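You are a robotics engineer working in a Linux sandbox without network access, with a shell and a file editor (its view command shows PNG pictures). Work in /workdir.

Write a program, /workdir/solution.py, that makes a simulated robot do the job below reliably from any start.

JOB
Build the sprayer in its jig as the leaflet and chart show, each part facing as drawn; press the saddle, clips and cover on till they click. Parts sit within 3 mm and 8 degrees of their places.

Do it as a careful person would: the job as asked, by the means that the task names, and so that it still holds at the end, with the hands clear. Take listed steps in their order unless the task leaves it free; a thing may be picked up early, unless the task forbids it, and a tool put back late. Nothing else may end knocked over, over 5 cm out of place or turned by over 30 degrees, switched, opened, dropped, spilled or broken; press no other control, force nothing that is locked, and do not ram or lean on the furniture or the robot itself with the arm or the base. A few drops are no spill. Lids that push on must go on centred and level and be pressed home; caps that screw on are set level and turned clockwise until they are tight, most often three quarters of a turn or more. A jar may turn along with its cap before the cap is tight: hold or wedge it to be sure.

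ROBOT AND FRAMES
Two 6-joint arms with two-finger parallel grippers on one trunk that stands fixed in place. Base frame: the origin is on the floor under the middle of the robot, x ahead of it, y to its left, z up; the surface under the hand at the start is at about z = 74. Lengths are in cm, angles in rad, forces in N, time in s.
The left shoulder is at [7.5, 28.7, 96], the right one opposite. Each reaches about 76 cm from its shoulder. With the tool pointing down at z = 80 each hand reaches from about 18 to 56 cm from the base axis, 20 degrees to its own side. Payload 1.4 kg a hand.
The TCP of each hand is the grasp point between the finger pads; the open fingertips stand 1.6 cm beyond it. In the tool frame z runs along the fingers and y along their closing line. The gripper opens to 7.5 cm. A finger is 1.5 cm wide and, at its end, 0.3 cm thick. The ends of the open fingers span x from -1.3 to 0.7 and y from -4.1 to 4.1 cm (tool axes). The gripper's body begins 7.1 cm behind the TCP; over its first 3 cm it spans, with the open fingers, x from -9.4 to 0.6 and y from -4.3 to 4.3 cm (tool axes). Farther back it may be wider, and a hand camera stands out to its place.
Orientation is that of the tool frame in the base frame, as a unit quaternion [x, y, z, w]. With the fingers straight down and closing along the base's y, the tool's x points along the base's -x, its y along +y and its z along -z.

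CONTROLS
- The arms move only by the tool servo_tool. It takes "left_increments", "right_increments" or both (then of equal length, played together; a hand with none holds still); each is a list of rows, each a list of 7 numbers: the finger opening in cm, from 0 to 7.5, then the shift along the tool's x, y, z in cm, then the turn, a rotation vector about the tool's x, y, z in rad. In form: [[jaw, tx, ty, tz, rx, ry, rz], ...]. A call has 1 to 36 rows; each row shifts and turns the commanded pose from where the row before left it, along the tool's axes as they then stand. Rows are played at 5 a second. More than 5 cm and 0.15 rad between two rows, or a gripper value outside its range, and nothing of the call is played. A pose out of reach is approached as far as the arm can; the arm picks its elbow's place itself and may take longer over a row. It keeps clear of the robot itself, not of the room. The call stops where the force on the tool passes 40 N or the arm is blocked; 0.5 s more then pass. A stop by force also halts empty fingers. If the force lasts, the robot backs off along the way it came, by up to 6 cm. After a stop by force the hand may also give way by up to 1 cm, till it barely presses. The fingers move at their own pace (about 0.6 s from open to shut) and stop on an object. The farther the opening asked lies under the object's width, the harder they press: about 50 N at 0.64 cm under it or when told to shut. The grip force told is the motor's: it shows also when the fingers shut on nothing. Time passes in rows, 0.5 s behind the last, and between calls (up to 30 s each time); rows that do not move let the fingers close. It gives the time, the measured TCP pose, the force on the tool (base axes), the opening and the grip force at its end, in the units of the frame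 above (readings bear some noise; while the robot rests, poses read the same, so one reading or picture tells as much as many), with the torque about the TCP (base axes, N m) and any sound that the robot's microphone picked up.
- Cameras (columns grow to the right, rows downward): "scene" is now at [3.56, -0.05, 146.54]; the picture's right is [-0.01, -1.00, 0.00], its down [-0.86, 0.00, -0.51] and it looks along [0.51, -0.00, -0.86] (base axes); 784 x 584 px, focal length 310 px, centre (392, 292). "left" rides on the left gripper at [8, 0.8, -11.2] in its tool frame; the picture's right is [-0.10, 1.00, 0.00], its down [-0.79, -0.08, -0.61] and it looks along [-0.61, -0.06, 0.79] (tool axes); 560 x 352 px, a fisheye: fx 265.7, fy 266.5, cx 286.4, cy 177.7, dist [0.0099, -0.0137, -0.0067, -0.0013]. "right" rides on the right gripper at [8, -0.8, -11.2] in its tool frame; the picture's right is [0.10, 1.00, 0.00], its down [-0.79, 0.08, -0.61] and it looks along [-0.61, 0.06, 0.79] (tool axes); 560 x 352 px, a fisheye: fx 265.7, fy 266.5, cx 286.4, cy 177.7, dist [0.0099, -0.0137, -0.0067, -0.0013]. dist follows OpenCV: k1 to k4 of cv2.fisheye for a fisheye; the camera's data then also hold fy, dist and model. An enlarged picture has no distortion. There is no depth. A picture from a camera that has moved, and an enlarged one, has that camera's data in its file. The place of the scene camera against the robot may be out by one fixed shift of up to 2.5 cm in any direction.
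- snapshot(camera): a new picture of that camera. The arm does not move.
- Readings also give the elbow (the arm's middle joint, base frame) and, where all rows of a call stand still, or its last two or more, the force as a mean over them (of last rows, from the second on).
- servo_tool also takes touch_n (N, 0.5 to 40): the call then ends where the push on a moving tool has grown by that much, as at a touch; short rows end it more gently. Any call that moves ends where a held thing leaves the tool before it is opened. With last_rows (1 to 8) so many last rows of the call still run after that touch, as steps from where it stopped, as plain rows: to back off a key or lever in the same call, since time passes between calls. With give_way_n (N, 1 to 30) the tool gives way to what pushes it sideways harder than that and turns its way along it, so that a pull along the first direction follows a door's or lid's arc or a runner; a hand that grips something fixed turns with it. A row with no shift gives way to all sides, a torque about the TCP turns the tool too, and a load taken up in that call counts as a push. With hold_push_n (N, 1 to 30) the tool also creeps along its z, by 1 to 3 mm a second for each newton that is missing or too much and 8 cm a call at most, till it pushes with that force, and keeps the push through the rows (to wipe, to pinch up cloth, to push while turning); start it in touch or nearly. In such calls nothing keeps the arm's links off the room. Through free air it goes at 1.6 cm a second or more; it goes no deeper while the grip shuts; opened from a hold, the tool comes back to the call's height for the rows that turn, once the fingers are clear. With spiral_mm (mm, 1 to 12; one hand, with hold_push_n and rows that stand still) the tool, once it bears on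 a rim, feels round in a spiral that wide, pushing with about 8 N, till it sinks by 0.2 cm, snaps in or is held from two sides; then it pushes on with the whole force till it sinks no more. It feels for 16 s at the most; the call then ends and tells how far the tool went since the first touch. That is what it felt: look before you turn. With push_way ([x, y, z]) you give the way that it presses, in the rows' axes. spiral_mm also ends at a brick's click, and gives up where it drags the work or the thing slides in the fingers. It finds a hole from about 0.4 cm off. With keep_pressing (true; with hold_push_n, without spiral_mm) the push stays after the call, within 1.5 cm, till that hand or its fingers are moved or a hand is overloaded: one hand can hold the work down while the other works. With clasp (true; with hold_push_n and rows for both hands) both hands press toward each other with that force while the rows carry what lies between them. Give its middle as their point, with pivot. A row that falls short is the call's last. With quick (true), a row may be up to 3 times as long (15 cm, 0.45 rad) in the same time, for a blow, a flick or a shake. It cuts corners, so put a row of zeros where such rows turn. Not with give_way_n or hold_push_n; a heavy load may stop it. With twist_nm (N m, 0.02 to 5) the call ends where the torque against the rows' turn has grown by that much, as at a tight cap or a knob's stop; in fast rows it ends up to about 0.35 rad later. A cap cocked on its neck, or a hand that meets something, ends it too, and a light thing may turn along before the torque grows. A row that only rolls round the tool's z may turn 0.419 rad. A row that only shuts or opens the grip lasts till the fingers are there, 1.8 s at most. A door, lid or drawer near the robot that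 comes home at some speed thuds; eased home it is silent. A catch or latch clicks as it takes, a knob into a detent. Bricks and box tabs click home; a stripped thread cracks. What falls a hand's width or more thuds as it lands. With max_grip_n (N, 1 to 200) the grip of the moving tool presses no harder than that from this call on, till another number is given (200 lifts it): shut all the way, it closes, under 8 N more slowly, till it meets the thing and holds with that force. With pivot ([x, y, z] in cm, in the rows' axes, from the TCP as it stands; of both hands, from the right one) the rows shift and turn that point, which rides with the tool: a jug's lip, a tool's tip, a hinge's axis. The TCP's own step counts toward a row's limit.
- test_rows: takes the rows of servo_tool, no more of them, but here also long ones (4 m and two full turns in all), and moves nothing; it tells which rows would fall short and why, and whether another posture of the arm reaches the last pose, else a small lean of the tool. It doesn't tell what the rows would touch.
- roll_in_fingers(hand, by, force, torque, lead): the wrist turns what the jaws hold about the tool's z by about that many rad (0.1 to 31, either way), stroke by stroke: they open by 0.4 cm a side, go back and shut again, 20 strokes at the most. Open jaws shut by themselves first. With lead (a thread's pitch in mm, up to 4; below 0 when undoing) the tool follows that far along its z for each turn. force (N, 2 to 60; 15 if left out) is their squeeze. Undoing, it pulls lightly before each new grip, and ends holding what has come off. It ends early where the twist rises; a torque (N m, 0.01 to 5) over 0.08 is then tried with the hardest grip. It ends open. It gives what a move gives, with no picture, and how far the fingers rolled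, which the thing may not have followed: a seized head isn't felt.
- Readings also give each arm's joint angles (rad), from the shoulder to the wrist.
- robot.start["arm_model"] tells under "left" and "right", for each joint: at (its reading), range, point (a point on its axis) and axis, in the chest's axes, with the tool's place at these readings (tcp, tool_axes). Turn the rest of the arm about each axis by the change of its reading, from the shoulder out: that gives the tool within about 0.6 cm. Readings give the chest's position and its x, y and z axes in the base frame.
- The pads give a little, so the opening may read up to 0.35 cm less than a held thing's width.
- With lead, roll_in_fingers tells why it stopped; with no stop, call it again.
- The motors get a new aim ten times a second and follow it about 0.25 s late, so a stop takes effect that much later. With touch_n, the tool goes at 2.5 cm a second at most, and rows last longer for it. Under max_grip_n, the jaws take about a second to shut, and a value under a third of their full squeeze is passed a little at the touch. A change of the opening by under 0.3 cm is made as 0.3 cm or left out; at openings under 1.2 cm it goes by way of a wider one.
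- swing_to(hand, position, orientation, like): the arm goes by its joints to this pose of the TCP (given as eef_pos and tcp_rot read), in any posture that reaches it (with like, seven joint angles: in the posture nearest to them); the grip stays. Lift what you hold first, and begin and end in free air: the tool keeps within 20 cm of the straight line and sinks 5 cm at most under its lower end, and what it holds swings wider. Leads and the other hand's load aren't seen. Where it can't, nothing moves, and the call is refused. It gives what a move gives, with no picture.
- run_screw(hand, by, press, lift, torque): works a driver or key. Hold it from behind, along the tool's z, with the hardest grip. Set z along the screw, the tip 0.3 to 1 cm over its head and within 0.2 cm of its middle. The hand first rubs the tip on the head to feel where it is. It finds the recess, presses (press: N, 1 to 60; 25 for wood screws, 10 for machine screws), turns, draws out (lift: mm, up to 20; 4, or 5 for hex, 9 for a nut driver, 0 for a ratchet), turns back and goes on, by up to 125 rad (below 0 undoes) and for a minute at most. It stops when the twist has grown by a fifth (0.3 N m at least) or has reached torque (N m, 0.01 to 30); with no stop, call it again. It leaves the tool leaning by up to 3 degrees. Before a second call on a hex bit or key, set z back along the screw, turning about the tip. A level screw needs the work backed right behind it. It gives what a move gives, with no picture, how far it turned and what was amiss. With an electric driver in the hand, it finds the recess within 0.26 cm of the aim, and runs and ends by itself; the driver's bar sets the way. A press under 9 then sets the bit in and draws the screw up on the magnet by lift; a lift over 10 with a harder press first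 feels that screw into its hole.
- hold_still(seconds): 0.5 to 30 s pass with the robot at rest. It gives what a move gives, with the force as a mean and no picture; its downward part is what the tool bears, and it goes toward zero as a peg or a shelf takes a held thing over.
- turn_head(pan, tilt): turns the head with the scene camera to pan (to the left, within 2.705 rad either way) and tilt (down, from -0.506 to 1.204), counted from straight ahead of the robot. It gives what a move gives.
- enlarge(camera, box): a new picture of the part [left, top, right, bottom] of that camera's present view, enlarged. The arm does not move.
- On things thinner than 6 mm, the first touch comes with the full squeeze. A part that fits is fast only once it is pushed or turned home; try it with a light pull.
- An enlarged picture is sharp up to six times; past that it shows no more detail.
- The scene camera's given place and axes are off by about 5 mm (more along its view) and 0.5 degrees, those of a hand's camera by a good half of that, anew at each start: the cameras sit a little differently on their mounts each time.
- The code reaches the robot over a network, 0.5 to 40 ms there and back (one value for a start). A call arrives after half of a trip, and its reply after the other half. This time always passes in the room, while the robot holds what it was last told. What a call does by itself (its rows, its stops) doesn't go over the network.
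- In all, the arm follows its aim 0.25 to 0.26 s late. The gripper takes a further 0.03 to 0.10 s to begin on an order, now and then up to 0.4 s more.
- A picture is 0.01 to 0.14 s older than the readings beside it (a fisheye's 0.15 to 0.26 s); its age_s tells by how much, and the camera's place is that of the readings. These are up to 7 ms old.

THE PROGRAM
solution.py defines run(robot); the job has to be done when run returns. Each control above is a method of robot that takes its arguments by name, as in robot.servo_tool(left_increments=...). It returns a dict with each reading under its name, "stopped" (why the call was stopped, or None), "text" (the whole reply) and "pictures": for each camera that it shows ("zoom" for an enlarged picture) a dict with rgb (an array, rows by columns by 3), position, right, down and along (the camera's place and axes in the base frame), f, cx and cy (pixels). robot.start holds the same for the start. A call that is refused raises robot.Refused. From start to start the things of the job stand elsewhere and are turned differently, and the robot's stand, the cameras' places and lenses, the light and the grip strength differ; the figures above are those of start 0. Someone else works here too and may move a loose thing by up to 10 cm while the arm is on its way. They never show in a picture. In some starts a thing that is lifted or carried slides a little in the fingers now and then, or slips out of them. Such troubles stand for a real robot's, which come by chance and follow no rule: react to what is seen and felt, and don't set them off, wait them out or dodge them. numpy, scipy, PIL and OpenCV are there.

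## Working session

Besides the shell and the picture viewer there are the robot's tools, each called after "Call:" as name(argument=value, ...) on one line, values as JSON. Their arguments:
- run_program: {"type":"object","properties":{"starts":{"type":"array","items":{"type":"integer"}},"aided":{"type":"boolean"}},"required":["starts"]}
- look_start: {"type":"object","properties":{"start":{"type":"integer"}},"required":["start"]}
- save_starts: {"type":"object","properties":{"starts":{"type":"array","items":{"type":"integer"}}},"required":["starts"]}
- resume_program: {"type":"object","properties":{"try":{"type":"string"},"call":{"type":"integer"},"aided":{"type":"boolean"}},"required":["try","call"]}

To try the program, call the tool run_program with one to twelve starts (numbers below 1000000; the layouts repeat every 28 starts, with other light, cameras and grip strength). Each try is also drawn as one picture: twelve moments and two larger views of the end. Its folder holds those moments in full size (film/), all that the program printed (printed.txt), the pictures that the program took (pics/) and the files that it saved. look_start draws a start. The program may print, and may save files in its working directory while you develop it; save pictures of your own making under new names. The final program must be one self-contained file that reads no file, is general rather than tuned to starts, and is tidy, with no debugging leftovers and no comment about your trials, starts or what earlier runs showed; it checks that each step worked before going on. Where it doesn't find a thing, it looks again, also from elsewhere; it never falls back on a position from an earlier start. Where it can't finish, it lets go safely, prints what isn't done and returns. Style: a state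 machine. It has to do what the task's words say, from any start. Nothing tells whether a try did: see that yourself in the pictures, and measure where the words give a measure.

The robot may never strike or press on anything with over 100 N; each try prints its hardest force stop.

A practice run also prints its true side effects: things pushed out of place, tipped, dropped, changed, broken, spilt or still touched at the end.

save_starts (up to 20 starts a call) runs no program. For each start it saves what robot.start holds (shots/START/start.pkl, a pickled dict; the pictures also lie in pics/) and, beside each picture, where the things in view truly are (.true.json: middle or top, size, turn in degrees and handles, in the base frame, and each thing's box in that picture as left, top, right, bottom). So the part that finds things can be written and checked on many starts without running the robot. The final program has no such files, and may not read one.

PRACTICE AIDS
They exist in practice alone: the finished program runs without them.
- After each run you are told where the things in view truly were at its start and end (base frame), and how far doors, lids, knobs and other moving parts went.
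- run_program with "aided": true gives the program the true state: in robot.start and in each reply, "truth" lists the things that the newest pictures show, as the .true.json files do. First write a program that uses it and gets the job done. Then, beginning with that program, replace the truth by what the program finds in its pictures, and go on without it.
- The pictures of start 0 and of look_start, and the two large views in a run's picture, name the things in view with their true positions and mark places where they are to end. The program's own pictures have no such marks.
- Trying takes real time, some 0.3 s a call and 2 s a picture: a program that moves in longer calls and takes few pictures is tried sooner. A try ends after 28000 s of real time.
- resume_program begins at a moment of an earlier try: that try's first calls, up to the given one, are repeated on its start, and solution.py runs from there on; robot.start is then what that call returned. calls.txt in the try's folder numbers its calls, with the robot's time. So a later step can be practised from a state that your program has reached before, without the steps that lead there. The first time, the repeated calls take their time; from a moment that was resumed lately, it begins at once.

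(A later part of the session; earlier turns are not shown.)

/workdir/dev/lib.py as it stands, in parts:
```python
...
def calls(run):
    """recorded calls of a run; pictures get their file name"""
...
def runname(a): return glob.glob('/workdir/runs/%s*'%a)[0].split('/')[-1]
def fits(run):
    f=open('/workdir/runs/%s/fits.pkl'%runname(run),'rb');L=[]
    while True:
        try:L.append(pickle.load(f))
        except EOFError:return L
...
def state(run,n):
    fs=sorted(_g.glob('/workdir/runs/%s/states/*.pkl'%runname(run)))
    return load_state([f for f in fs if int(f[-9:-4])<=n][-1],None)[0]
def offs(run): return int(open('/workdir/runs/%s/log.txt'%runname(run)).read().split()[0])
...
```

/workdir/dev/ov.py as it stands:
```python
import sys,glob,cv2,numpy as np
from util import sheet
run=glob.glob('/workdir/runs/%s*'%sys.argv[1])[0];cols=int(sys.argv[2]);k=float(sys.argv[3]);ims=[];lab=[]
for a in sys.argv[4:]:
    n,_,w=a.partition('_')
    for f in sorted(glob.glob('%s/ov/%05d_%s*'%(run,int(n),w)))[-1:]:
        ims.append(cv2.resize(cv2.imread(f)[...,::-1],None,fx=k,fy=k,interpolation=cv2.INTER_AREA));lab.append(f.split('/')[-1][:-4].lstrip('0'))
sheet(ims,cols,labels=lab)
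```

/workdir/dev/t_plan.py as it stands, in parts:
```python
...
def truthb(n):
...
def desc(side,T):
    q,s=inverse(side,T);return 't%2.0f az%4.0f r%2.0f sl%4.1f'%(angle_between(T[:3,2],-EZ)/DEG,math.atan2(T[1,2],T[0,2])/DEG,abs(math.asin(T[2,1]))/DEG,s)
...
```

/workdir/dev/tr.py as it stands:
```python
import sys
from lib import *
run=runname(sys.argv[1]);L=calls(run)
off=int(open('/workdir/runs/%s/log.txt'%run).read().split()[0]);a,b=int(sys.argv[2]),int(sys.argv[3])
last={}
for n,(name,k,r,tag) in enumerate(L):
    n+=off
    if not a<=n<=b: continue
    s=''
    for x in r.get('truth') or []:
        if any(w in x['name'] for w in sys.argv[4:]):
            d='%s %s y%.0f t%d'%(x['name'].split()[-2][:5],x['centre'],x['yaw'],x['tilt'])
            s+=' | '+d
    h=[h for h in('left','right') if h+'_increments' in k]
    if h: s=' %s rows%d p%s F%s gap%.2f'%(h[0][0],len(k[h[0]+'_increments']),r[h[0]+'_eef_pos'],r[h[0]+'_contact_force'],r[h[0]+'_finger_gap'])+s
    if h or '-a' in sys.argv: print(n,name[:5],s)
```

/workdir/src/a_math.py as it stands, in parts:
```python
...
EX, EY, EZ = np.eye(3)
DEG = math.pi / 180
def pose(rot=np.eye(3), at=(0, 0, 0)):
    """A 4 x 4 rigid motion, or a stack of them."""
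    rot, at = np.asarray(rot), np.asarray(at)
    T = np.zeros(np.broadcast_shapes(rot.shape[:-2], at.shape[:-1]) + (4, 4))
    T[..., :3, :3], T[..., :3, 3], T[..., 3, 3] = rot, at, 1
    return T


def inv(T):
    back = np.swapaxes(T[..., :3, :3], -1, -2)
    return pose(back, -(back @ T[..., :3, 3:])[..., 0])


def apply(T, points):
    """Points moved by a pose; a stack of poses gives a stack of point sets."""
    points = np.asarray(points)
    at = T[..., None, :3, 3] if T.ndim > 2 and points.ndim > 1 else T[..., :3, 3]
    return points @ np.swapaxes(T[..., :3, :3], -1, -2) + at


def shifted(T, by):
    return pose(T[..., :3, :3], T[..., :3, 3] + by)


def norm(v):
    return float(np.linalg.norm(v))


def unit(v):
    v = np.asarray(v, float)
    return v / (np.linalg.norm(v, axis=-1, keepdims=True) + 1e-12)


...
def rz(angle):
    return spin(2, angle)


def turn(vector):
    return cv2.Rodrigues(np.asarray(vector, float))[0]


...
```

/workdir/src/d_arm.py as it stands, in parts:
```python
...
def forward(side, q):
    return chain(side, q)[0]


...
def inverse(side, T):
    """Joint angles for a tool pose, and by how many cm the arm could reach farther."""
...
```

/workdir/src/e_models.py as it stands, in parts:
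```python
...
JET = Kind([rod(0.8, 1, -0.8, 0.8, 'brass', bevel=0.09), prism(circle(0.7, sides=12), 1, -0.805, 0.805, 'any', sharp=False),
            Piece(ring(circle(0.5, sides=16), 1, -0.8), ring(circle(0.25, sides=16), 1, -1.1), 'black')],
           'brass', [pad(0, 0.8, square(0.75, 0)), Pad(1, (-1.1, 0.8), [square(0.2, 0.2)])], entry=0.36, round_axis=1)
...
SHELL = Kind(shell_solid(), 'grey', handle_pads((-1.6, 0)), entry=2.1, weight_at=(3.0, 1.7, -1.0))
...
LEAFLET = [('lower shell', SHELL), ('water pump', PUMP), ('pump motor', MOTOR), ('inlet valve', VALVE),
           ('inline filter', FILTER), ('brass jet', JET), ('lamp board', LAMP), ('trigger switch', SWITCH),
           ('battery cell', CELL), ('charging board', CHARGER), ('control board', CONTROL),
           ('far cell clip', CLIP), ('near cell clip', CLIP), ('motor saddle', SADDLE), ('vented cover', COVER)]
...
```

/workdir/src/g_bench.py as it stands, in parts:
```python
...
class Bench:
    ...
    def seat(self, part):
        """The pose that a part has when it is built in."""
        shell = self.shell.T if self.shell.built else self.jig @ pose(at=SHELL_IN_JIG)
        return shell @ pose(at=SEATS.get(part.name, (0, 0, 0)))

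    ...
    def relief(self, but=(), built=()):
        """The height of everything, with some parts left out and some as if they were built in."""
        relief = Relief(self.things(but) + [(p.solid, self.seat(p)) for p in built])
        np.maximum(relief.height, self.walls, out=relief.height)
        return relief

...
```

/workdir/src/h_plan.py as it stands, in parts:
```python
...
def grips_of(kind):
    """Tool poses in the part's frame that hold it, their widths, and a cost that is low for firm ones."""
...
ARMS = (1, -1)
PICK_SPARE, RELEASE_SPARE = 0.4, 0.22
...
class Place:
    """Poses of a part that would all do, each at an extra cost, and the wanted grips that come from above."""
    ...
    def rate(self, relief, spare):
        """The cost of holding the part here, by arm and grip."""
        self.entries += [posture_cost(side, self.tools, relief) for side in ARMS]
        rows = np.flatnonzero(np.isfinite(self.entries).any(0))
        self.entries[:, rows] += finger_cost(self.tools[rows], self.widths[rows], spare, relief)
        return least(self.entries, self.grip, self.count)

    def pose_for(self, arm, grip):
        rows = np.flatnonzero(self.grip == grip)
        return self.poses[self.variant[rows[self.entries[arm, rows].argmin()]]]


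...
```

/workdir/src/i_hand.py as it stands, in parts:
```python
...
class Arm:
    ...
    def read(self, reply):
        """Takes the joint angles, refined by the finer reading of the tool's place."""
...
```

```bash
cd /workdir/dev; cat > err.py <<'E'
import sys
from lib import *
K=dict(LEAFLET)
def errs(run,verbose=True):
    run=runname(run);L=calls(run);off=offs(run);F=fits(run);out=[];tr={}
    hist=[]
    for n,(name,k,r,tag) in enumerate(L):
        now={}
        for x in r.get('truth') or []: now.setdefault(x['name'],[]).append(x)
        tr={**tr,**now};hist.append(tr)
    for i,f in enumerate(F):
        n,what,name,A,B,score,VT=f[:7];k=K[name]
        if what not in('held','placed') or k.large: continue
        base=[g for g in F[max(0,i-1):i+2] if g[1]=='base' and 0<=g[0]-n<=(1 if what=='held' else 0)]
        if not base: continue
        S=base[-1][4] if what=='held' else base[-1][3];t=hist[n-off]
        if 'lower shell' not in t: continue
        sh=t['lower shell'][0];TS=pose(rz((sh['yaw']+90)*DEG),sh['centre'])
        R=pose(S[:3,:3],apply(S,SHELL.solid.middle));mine=apply(inv(R),apply(B,k.solid.middle))
        xs=[x for nm in t if nm in name for x in t[nm]]
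        if not xs: continue
        e=min((mine-apply(inv(pose(S[:3,:3],sh['centre'])),x['centre']) for x in xs),key=norm)
        ray=unit(B[:3,3]-VT[:3,3]);out.append((name,what,n,e,e@ray,norm(e-ray*(e@ray)),ray,score))
    return out
if __name__=='__main__':
  for run in sys.argv[1:]:
    o=errs(run)
    for key,g in itertools.groupby(o,lambda x:x[:2]):
        g=list(g);print(run,g[0][2],key[0][:14],key[1],'ray',g[0][6].round(1),'err',np.mean([x[3] for x in g],0).round(2),'along',[round(x[4],2) for x in g][:4])
E
python3 err.py 015 021 022 | cut -c1-170
```

```text
015 215 brass jet held ray [ 0.2  0.5 -0.8] err [-0.3  -0.04 -0.31] along [np.float64(0.25), np.float64(0.17), np.float64(0.13)]
015 234 brass jet placed ray [ 0.2  0.4 -0.9] err [-0.26 -0.28  0.04] along [np.float64(-0.19)]
021 250 lamp board held ray [ 0.7  0.1 -0.8] err [ 0.15 -0.03 -0.11] along [np.float64(0.3), np.float64(0.29), np.float64(0.33), np.float64(0.2)]
021 293 lamp board placed ray [ 0.7 -0.  -0.7] err [-0.23 -0.21 -0.3 ] along [np.float64(0.05)]
021 303 trigger switch held ray [ 0.8  0.  -0.6] err [ 0.14 -0.08 -0.21] along [np.float64(0.2), np.float64(0.37), np.float64(0.17), np.float64(0.16)]
021 331 trigger switch placed ray [ 0.7  0.  -0.7] err [ 0.13 -0.03 -0.14] along [np.float64(0.22), np.float64(0.09), np.float64(0.08)]
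021 362 battery cell held ray [-0.1 -0.6 -0.8] err [ 0.22  0.08 -0.11] along [np.float64(-0.03), np.float64(0.01), np.float64(0.08)]
021 378 battery cell placed ray [-0.1 -0.5 -0.9] err [ 0.23  0.08 -0.11] along [np.float64(0.05)]
022 396 charging board held ray [-0.   0.6 -0.8] err [-0.09  0.12 -0.1 ] along [np.float64(0.22), np.float64(0.14), np.float64(0.12), np.float64(0.14)]
022 456 charging board placed ray [ 0.   0.4 -0.9] err [ 0.02 -0.48 -0.04] along [np.float64(0.13), np.float64(0.41), np.float64(-0.24)]
022 485 charging board held ray [-0.1 -0.5 -0.9] err [ 0.11  0.12 -0.21] along [np.float64(-0.0), np.float64(0.13), np.float64(0.22)]
022 499 charging board placed ray [-0.  -0.4 -0.9] err [ 0.05  0.14 -0.16] along [np.float64(0.09)]
022 516 control board held ray [ 0.7  0.  -0.8] err [ 0.26  0.11 -0.21] along [np.float64(0.35), np.float64(0.31), np.float64(0.32)]
022 534 control board placed ray [ 0.5  0.  -0.8] err [ 0.13  0.13 -0.06] along [np.float64(0.12)]
022 549 far cell clip held ray [ 1.   0.  -0.1] err [ 0.24 -0.07 -0.13] along [np.float64(0.27), np.float64(0.15), np.float64(0.3)]
022 567 far cell clip placed ray [ 1.   0.  -0.2] err [ 0.32  0.05 -0.33] along [np.float64(0.42), np.float64(0.39), np.float64(0.44)]
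022 679 far cell clip held ray [ 0.1  0.4 -0.9] err [ 0.08 -0.   -0.03] along [np.float64(0.03), np.float64(0.13), np.float64(0.11), np.float64(-0.19)]
022 765 far cell clip placed ray [ 0.1  0.3 -1. ] err [ 0.15  0.08 -0.24] along [np.float64(0.14), np.float64(0.36)]
```

```bash
cd /workdir/dev; cat > t.py <<'E'
from t_plan import *
g=grips_of(JET)
for n in (0,3,2,11,15):
    b=truthb(n)
    for p in b.parts[:5]: p.T=b.seat(p);p.built=True
    p=b.parts[5];rel=b.relief([p]);print('layout',n,b.seat(p)[:2,3].round())
    for rise in (0,.1,.2,.3,.45,.6):
        pl=Place(JET,shifted(b.seat(p),rise*EZ)@JET.twins);c=pl.rate(rel,RELEASE_SPARE)+g.cost
        a,k=np.unravel_index(c.argmin(),c.shape)
        if np.isfinite(c[a,k]):
            T=pl.pose_for(a,k)@g.T[k];P=inv(g.T[k]);print('  %.2f c%.1f own %.1f w%.1f n%d'%(rise,c[a,k],g.cost[k],g.width[k],np.isfinite(c).sum()),'LR'[a],desc(ARMS[a],T),'x-axis',T[:3,0].round(1),'part at',P[:3,3].round(2))
E
python3 t.py
```

```text
layout 0 [ 60. -14.]
  0.20 c5.0 own 1.8 w1.6 n6 R t33 az  66 r15 sl 5.7 x-axis [ 0.1 -0.9 -0.5] part at [-0.35 -0.    1.5 ]
  0.30 c4.5 own 1.5 w1.6 n24 R t27 az  58 r15 sl 5.1 x-axis [ 0.1 -0.9 -0.4] part at [-0.35 -0.    1.41]
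  0.45 c3.1 own 2.5 w1.9 n118 R t23 az   0 r 0 sl 2.1 x-axis [-0.9  0.  -0.4] part at [0.35 0.15 1.4 ]
  0.60 c2.7 own 2.1 w1.9 n316 R t23 az   0 r 0 sl 2.4 x-axis [-0.9  0.  -0.4] part at [0.   0.15 1.38]
layout 3 [ 51. -13.]
  0.00 c4.3 own 1.3 w1.6 n16 R t 8 az -90 r 0 sl 5.1 x-axis [ 0.   1.  -0.1] part at [ 0.35 -0.    1.02]
  0.10 c3.7 own 1.4 w1.6 n54 R t23 az  90 r 0 sl 8.0 x-axis [0.  0.9 0.4] part at [-0.   -0.    1.41]
  0.20 c2.7 own 1.4 w1.6 n98 R t23 az  90 r 0 sl 7.9 x-axis [0.  0.9 0.4] part at [-0.   -0.    1.41]
  0.30 c2.1 own 1.4 w1.6 n294 R t23 az  90 r 0 sl 7.9 x-axis [0.  0.9 0.4] part at [-0.   -0.    1.41]
  0.45 c1.8 own 1.1 w1.6 n610 R t 0 az  27 r 0 sl 2.9 x-axis [ 0. -1. -0.] part at [-0.   -0.    1.32]
  0.60 c1.5 own 0.8 w1.6 n958 R t15 az  90 r 0 sl 7.4 x-axis [0.  1.  0.3] part at [-0.35 -0.    1.11]
layout 2 [63. -8.]
  0.20 c5.5 own 1.8 w1.6 n6 R t33 az  66 r15 sl 1.5 x-axis [ 0.1 -0.9 -0.5] part at [-0.35 -0.    1.5 ]
  0.30 c5.5 own 1.8 w1.6 n8 R t33 az  66 r15 sl 1.5 x-axis [ 0.1 -0.9 -0.5] part at [-0.35 -0.    1.5 ]
  0.45 c3.8 own 2.5 w1.9 n96 R t38 az   0 r 0 sl 3.4 x-axis [-0.8  0.  -0.6] part at [0.35 0.15 1.4 ]
  0.60 c3.4 own 1.2 w1.6 n248 R t21 az  46 r15 sl 1.5 x-axis [-0.1  1.   0.2] part at [-0.   -0.    1.31]
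layout 11 [67. -7.]
  0.45 c4.9 own 2.5 w1.9 n56 R t45 az   0 r 0 sl 1.6 x-axis [-0.7  0.  -0.7] part at [0.35 0.15 1.39]
  0.60 c4.3 own 2.1 w1.9 n146 R t53 az   0 r 0 sl 4.1 x-axis [-0.6  0.  -0.8] part at [0.35 0.15 1.2 ]
layout 15 [ 67. -12.]
  0.45 c4.4 own 2.5 w1.9 n56 R t45 az   0 r 0 sl 4.1 x-axis [-0.7  0.  -0.7] part at [0.35 0.15 1.39]
  0.60 c4.0 own 2.1 w1.9 n166 R t45 az   0 r 0 sl 4.0 x-axis [-0.7  0.  -0.7] part at [0.35 0.15 1.19]
```

```bash
cd /workdir/dev; awk '/^27[0-9] .*carry/,/^29[0-9] .*choose/' ../runs/021_start0/log.txt | cut -c1-130; grep -A1 "plan lamp" ../runs/021_start0/log.txt | cut -c1-150;  python3 tr.py 021 282 292 lamp | cut -c1-150; python3 ov.py 021 3 .75 283_held 286_held 288_held 289_held
```

```text
276 t=431 real=58 carry lamp board
277 t=434 real=62 align lamp board
    278 held 0.71 [0.020 0.006 -0.011] [0.10 0.60 -0.20] n105 s-0.1%
    279 base 0.68 [0.08 -0.14 0.09] [0.10 0.10 -0.20] n1154 s0.0%
    align [0.24 -0.24 -0.98] [0.02 -0.85 -0.67]
      left [0.020 -0.006 -0.023] [0.14 -0.20 -0.01]
    283 held 0.71 [0.000 0.028 -0.005] [-0.70 -0.30 -0.60] n110 s-0.1%
    283 base 0.60 [0.037 0.014 0.042] [-0.00 -0.10 -0.10] n550 s-0.0%
    align [0.062 -0.021 0.017] [-0.23 0.03 -0.89]
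      left [-0.039 0.005 -0.079] [-0.33 0.26 -0.04]
284 t=439 real=76 insert lamp board
    down [-0.52 -0.03 -0.67] [3.10 2.00 3.30]
    push [-0.53 -0.03 -0.59] [0.20 0.70 5.80]
    287 held 0.63 [-0.005 0.031 0.006] [-0.50 0.30 -1.00] n92 s-0.1%
    287 base 0.33 [0.01 0.01 -0.21] [-0.10 0.20 0.10] n488 s0.0%
    inserted [-0.54 -0.04 -0.80] [-0.82 1.39 -0.78]
287 t=444 real=83 release lamp board
    released 0.51 [-0.037 -0.034 -0.032 -0.002 0.003 -0.000]
291 t=450 real=88 check lamp board
    293 base 0.67 [-0.05 0.02 0.24] [0.10 -0.30 0.20] n1175 s0.0%
    293 placed 0.67 [-0.13 -0.01 -0.08] [1.00 4.70 0.00] n125 s-0.1%
    CHECK lamp board 0.15 4.81
293 t=450 real=91 choose lamp board
234 t=371 real=1 plan lamp board
    L w0.2 c9.1 [35.13 29.72 78.22] t7 az-1 r0 sl22.5 -> [43.84 6.90 78.39] t12 az51 r10 sl5.6 block
--
267 t=414 real=44 plan lamp board
    R w0.2 c4.3 [43.01 6.75 78.95] t26 az24 r12 sl8.2 -> [54.39 -12.01 80.60] t22 az-2 r0 sl5.9 seat
282 servo  r rows2 p[55.3, -10.74, 82.6] F[-2.2, -0.7, -0.6] gap0.06 | lamp [56.6, -11.1, 79.9] y-90 t0
284 servo  r rows2 p[55.41, -10.81, 82.7] F[0.0, 0.2, 0.0] gap0.06 | lamp [56.7, -11.1, 80.0] y-91 t0
285 servo  r rows10 p[55.85, -10.77, 81.58] F[3.1, 2.0, 3.3] gap0.06 | lamp [57.2, -11.0, 79.0] y-92 t1
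286 servo  r rows6 p[55.83, -10.72, 81.5] F[0.2, 0.7, 5.8] gap0.06 | lamp [57.2, -11.0, 79.0] y-92 t1
288 servo  r rows4 p[55.87, -10.74, 81.6] F[-1.3, -0.7, 2.2] gap0.06 | lamp [57.2, -11.0, 79.0] y-92 t1
289 servo  r rows3 p[55.77, -10.67, 81.46] F[-1.2, 0.2, 0.4] gap0.51 | lamp [56.7, -11.0, 78.1] y-90 t37
290 servo  r rows7 p[54.76, -10.59, 83.04] F[1.5, 0.8, -0.4] gap0.51 | lamp [56.7, -11.1, 78.1] y-91 t37
291 servo  r rows6 p[54.37, -10.53, 85.54] F[0.4, -0.9, -1.1] gap0.51 | lamp [56.7, -11.1, 78.1] y-91 t37
```

```bash
cd /workdir/dev; python3 tr.py 021 246 380 lamp | awk -F'|' '{if($2!=l)print substr($1,1,4),$2; l=$2}' | head -40;  python3 ov.py 021 3 .75 239_sight 283_held 287_held 293_placed 270_sight 334_placed
```

```text
246   lamp [35.7, 30.0, 76.4] y-90 t0
247   lamp [35.9, 30.0, 78.6] y-90 t0
249   lamp [45.1, 7.8, 77.8] y-90 t10
252   lamp [45.0, 7.9, 76.7] y-91 t10
254   lamp [45.0, 8.1, 76.7] y-90 t11
255   lamp [45.1, 8.0, 76.9] y-90 t10
256   lamp [45.1, 8.0, 77.0] y-90 t10
257   lamp [45.0, 8.0, 77.0] y-90 t10
258   lamp [45.1, 8.0, 77.1] y-90 t10
259   lamp [45.1, 7.9, 76.8] y-90 t10
260   lamp [45.1, 7.9, 76.7] y-90 t10
263   lamp [45.1, 7.9, 76.7] y-91 t10
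264   lamp [45.0, 7.9, 76.6] y-90 t12
274   lamp [45.1, 8.1, 76.6] y-90 t12
275   lamp [45.1, 8.1, 78.8] y-90 t12
277   lamp [56.3, -10.8, 81.0] y-90 t1
280   lamp [56.4, -11.0, 79.7] y-91 t0
281   lamp [56.5, -11.1, 79.6] y-90 t0
282   lamp [56.6, -11.1, 79.9] y-90 t0
284   lamp [56.7, -11.1, 80.0] y-91 t0
285   lamp [57.2, -11.0, 79.0] y-92 t1
289   lamp [56.7, -11.0, 78.1] y-90 t37
290   lamp [56.7, -11.1, 78.1] y-91 t37
309   lamp [56.7, -11.0, 78.1] y-90 t37
```

View /tmp/a.png

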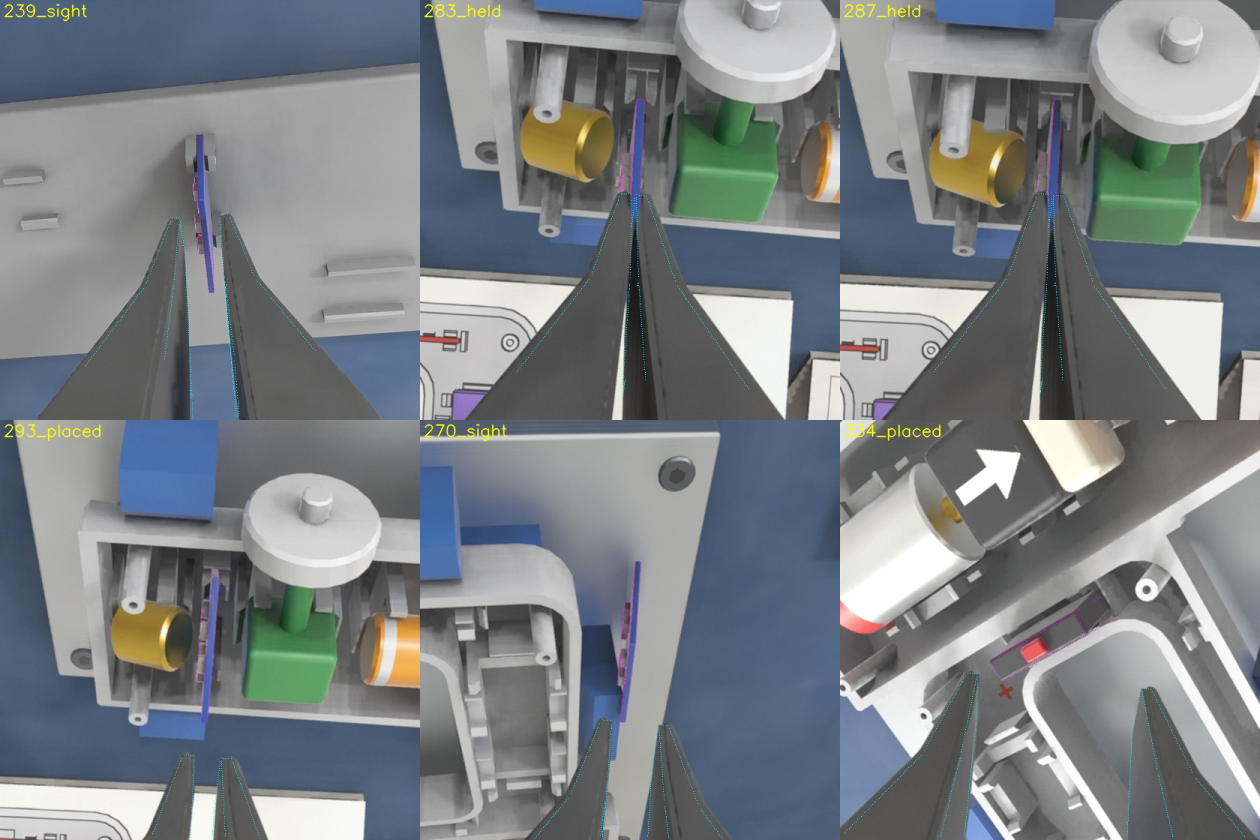

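```bash
cd /workdir/dev; cat > lead.py <<'E'
import sys
from lib import *
def leads(run):
    run=runname(run);L=calls(run);off=offs(run);out=[]
    job=state(run,off);arms={a.name:a for a in job.arms.values()}
    for n,(name,k,r,tag) in enumerate(L):
        for h,a in arms.items():
            if h+'_increments' in k and 'refused' not in r:
                T=forward(a.side,a.command);c0=a.command;m0=a.motors
                for row in k[h+'_increments']: T=T@pose(turn(row[4:]),row[1:4])
                a.command=inverse(a.side,T)[0];a.read(r)
                out.append((n+off,h,c0,m0,a.command,a.motors,a.force,len(k[h+'_increments'])))
                if r['stopped'] or 'out of reach' in r['text']: a.command=a.motors
    return out
if __name__=='__main__':
    f=lambda x:' '.join('%5.1f'%(1e3*v) for v in x)
    for n,h,c0,m0,c,m,F,rows in leads(sys.argv[1]):
        if int(sys.argv[2])<=n<=int(sys.argv[3]): print(n,h[0],'dcmd',f(np.clip(c-c0,-.099,.099)),'| dmot',f(np.clip(m-m0,-.099,.099)),'| lead',f(c-m),F)
E
python3 lead.py 021 277 286; python3 lead.py 022 395 403;python3 lead.py 022 484 492
```

```text
277 r dcmd -99.0  60.1 -99.0  99.0  10.8 -99.0 | dmot -99.0  42.4 -99.0  99.0   6.8 -99.0 | lead  -1.4   6.5   2.8  -5.1   3.4   0.0 [-1.   0.3 -0.4]
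280 r dcmd  -3.6   2.9  40.9 -53.5   7.9   8.9 | dmot  -1.4   7.1  37.6 -50.4   9.1  10.9 | lead  -3.7   2.3   6.0  -8.2   2.3  -2.0 [ 5.7  3.1 -0.6]
281 r dcmd   1.7  -0.0  -1.0  -1.1   6.3  -6.1 | dmot   1.2  -0.1   4.8 -10.2   6.9  -5.0 | lead  -3.2   2.4   0.2   1.0   1.6  -3.1 [6.6 2.8 0.1]
282 r dcmd  -1.7 -13.0  -9.0   9.1 -17.5   0.1 | dmot  -2.6  -0.6 -12.2  15.1 -11.1   0.0 | lead  -2.3 -10.0   3.5  -5.1  -4.8  -3.0 [-2.2 -0.7 -0.6]
284 r dcmd   0.3   3.5   0.0  -0.5  16.7  20.7 | dmot  -0.2  -0.6  -2.0   0.3   9.1  14.0 | lead  -1.8  -5.9   5.4  -5.9   2.8   3.7 [0.  0.2 0. ]
285 r dcmd   0.1  38.9  34.4 -59.4   0.0  -0.6 | dmot  -1.5  16.1  20.9 -54.1   3.8   3.0 | lead  -0.2  16.9  18.9 -11.1  -1.0   0.0 [3.1 2.  3.3]
286 r dcmd  -0.0   9.4   5.5   8.0  -1.3  -0.1 | dmot   1.2  -3.3  10.8 -12.1   0.3  -0.1 | lead  -1.4  29.6  13.6   9.0  -2.6  -0.0 [0.2 0.7 5.8]
395 r dcmd  99.0  99.0 -99.0  99.0  -2.0  99.0 | dmot  99.0  99.0 -99.0  99.0  -5.5  99.0 | lead   1.7  -5.0  22.6 -15.1   2.7  -2.6 [1.  0.1 0.6]
398 r dcmd   1.4  34.3 -33.1  -5.9  15.9  64.2 | dmot   1.2  39.2 -41.8  -1.9  12.3  59.0 | lead   1.9  -9.9  31.3 -19.1   6.3   2.6 [-1.3 -1.4  0.1]
399 r dcmd  -0.0 -13.0  10.0   0.0  -0.0  -6.0 | dmot  -0.2  -0.0   2.8   2.4   0.1  -1.2 | lead   2.0 -22.9  38.5 -21.5   6.3  -2.2 [-0.8 -2.1 -0.1]
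400 r dcmd  -0.0  16.4 -33.5  35.0  -0.7   5.7 | dmot  -0.2   4.8 -29.1  30.4   0.1   1.2 | lead   2.2 -11.3  34.1 -16.9   5.4   2.4 [-1.9 -2.4 -1.1]
401 r dcmd   0.0 -16.4  33.5 -35.0   0.7  -5.7 | dmot   0.4  -1.8  30.0 -24.2   1.8   0.0 | lead   1.8 -25.9  37.7 -27.7   4.4  -3.3 [-1.   0.8  0.1]
403 r dcmd   0.1  44.7   6.3 -27.6  -0.4   0.4 | dmot   1.2   2.2   7.8 -19.3   2.6   0.0 | lead   0.6  16.7  36.1 -36.0   1.4  -3.0 [-2.3 -1.5  4.5]
484 l dcmd  99.0  99.0 -99.0  99.0  99.0  99.0 | dmot  99.0  99.0 -99.0  99.0  99.0  99.0 | lead   2.9  19.1 -21.3  17.2   4.8   5.8 [ 1.2 -1.5  1.1]
487 l dcmd  -9.5   2.3  40.3 -47.7   0.4  -1.6 | dmot  -3.9  12.1  22.5 -31.8   4.0   2.2 | lead  -2.7   9.3  -3.5   1.3   1.2   2.0 [ 0.3  0.  -0.6]
488 l dcmd   0.7  -2.8  -0.0  -8.2   3.1  -0.0 | dmot  -0.2   0.7  12.9 -17.4  -0.4   0.1 | lead  -1.8   5.8 -16.4  10.6   4.7   1.8 [ 0.1 -0.1 -0.7]
489 l dcmd  -0.7   2.8 -10.0  16.2 -14.3  -6.0 | dmot   0.1   1.0 -10.8  10.1  -3.7  -0.2 | lead  -2.6   7.6 -15.6  16.6  -6.0  -4.0 [-1.3  1.3 -1. ]
491 l dcmd  -0.6 -18.6   8.9  -6.0   0.4  -2.5 | dmot  -1.4  -6.4   5.4   0.1  -1.9  -9.0 | lead  -1.9  -4.5 -12.1  10.5  -3.6   2.6 [ 7.3 -7.1 -0.5]
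492 l dcmd   0.1  27.2  51.4 -64.9   0.0   0.1 | dmot  -1.6   8.8  44.1 -55.8  -3.1  -1.9 | lead  -0.2  13.8  -4.9   1.4  -0.5   4.6 [ 1.5 -1.7  3.7]
```

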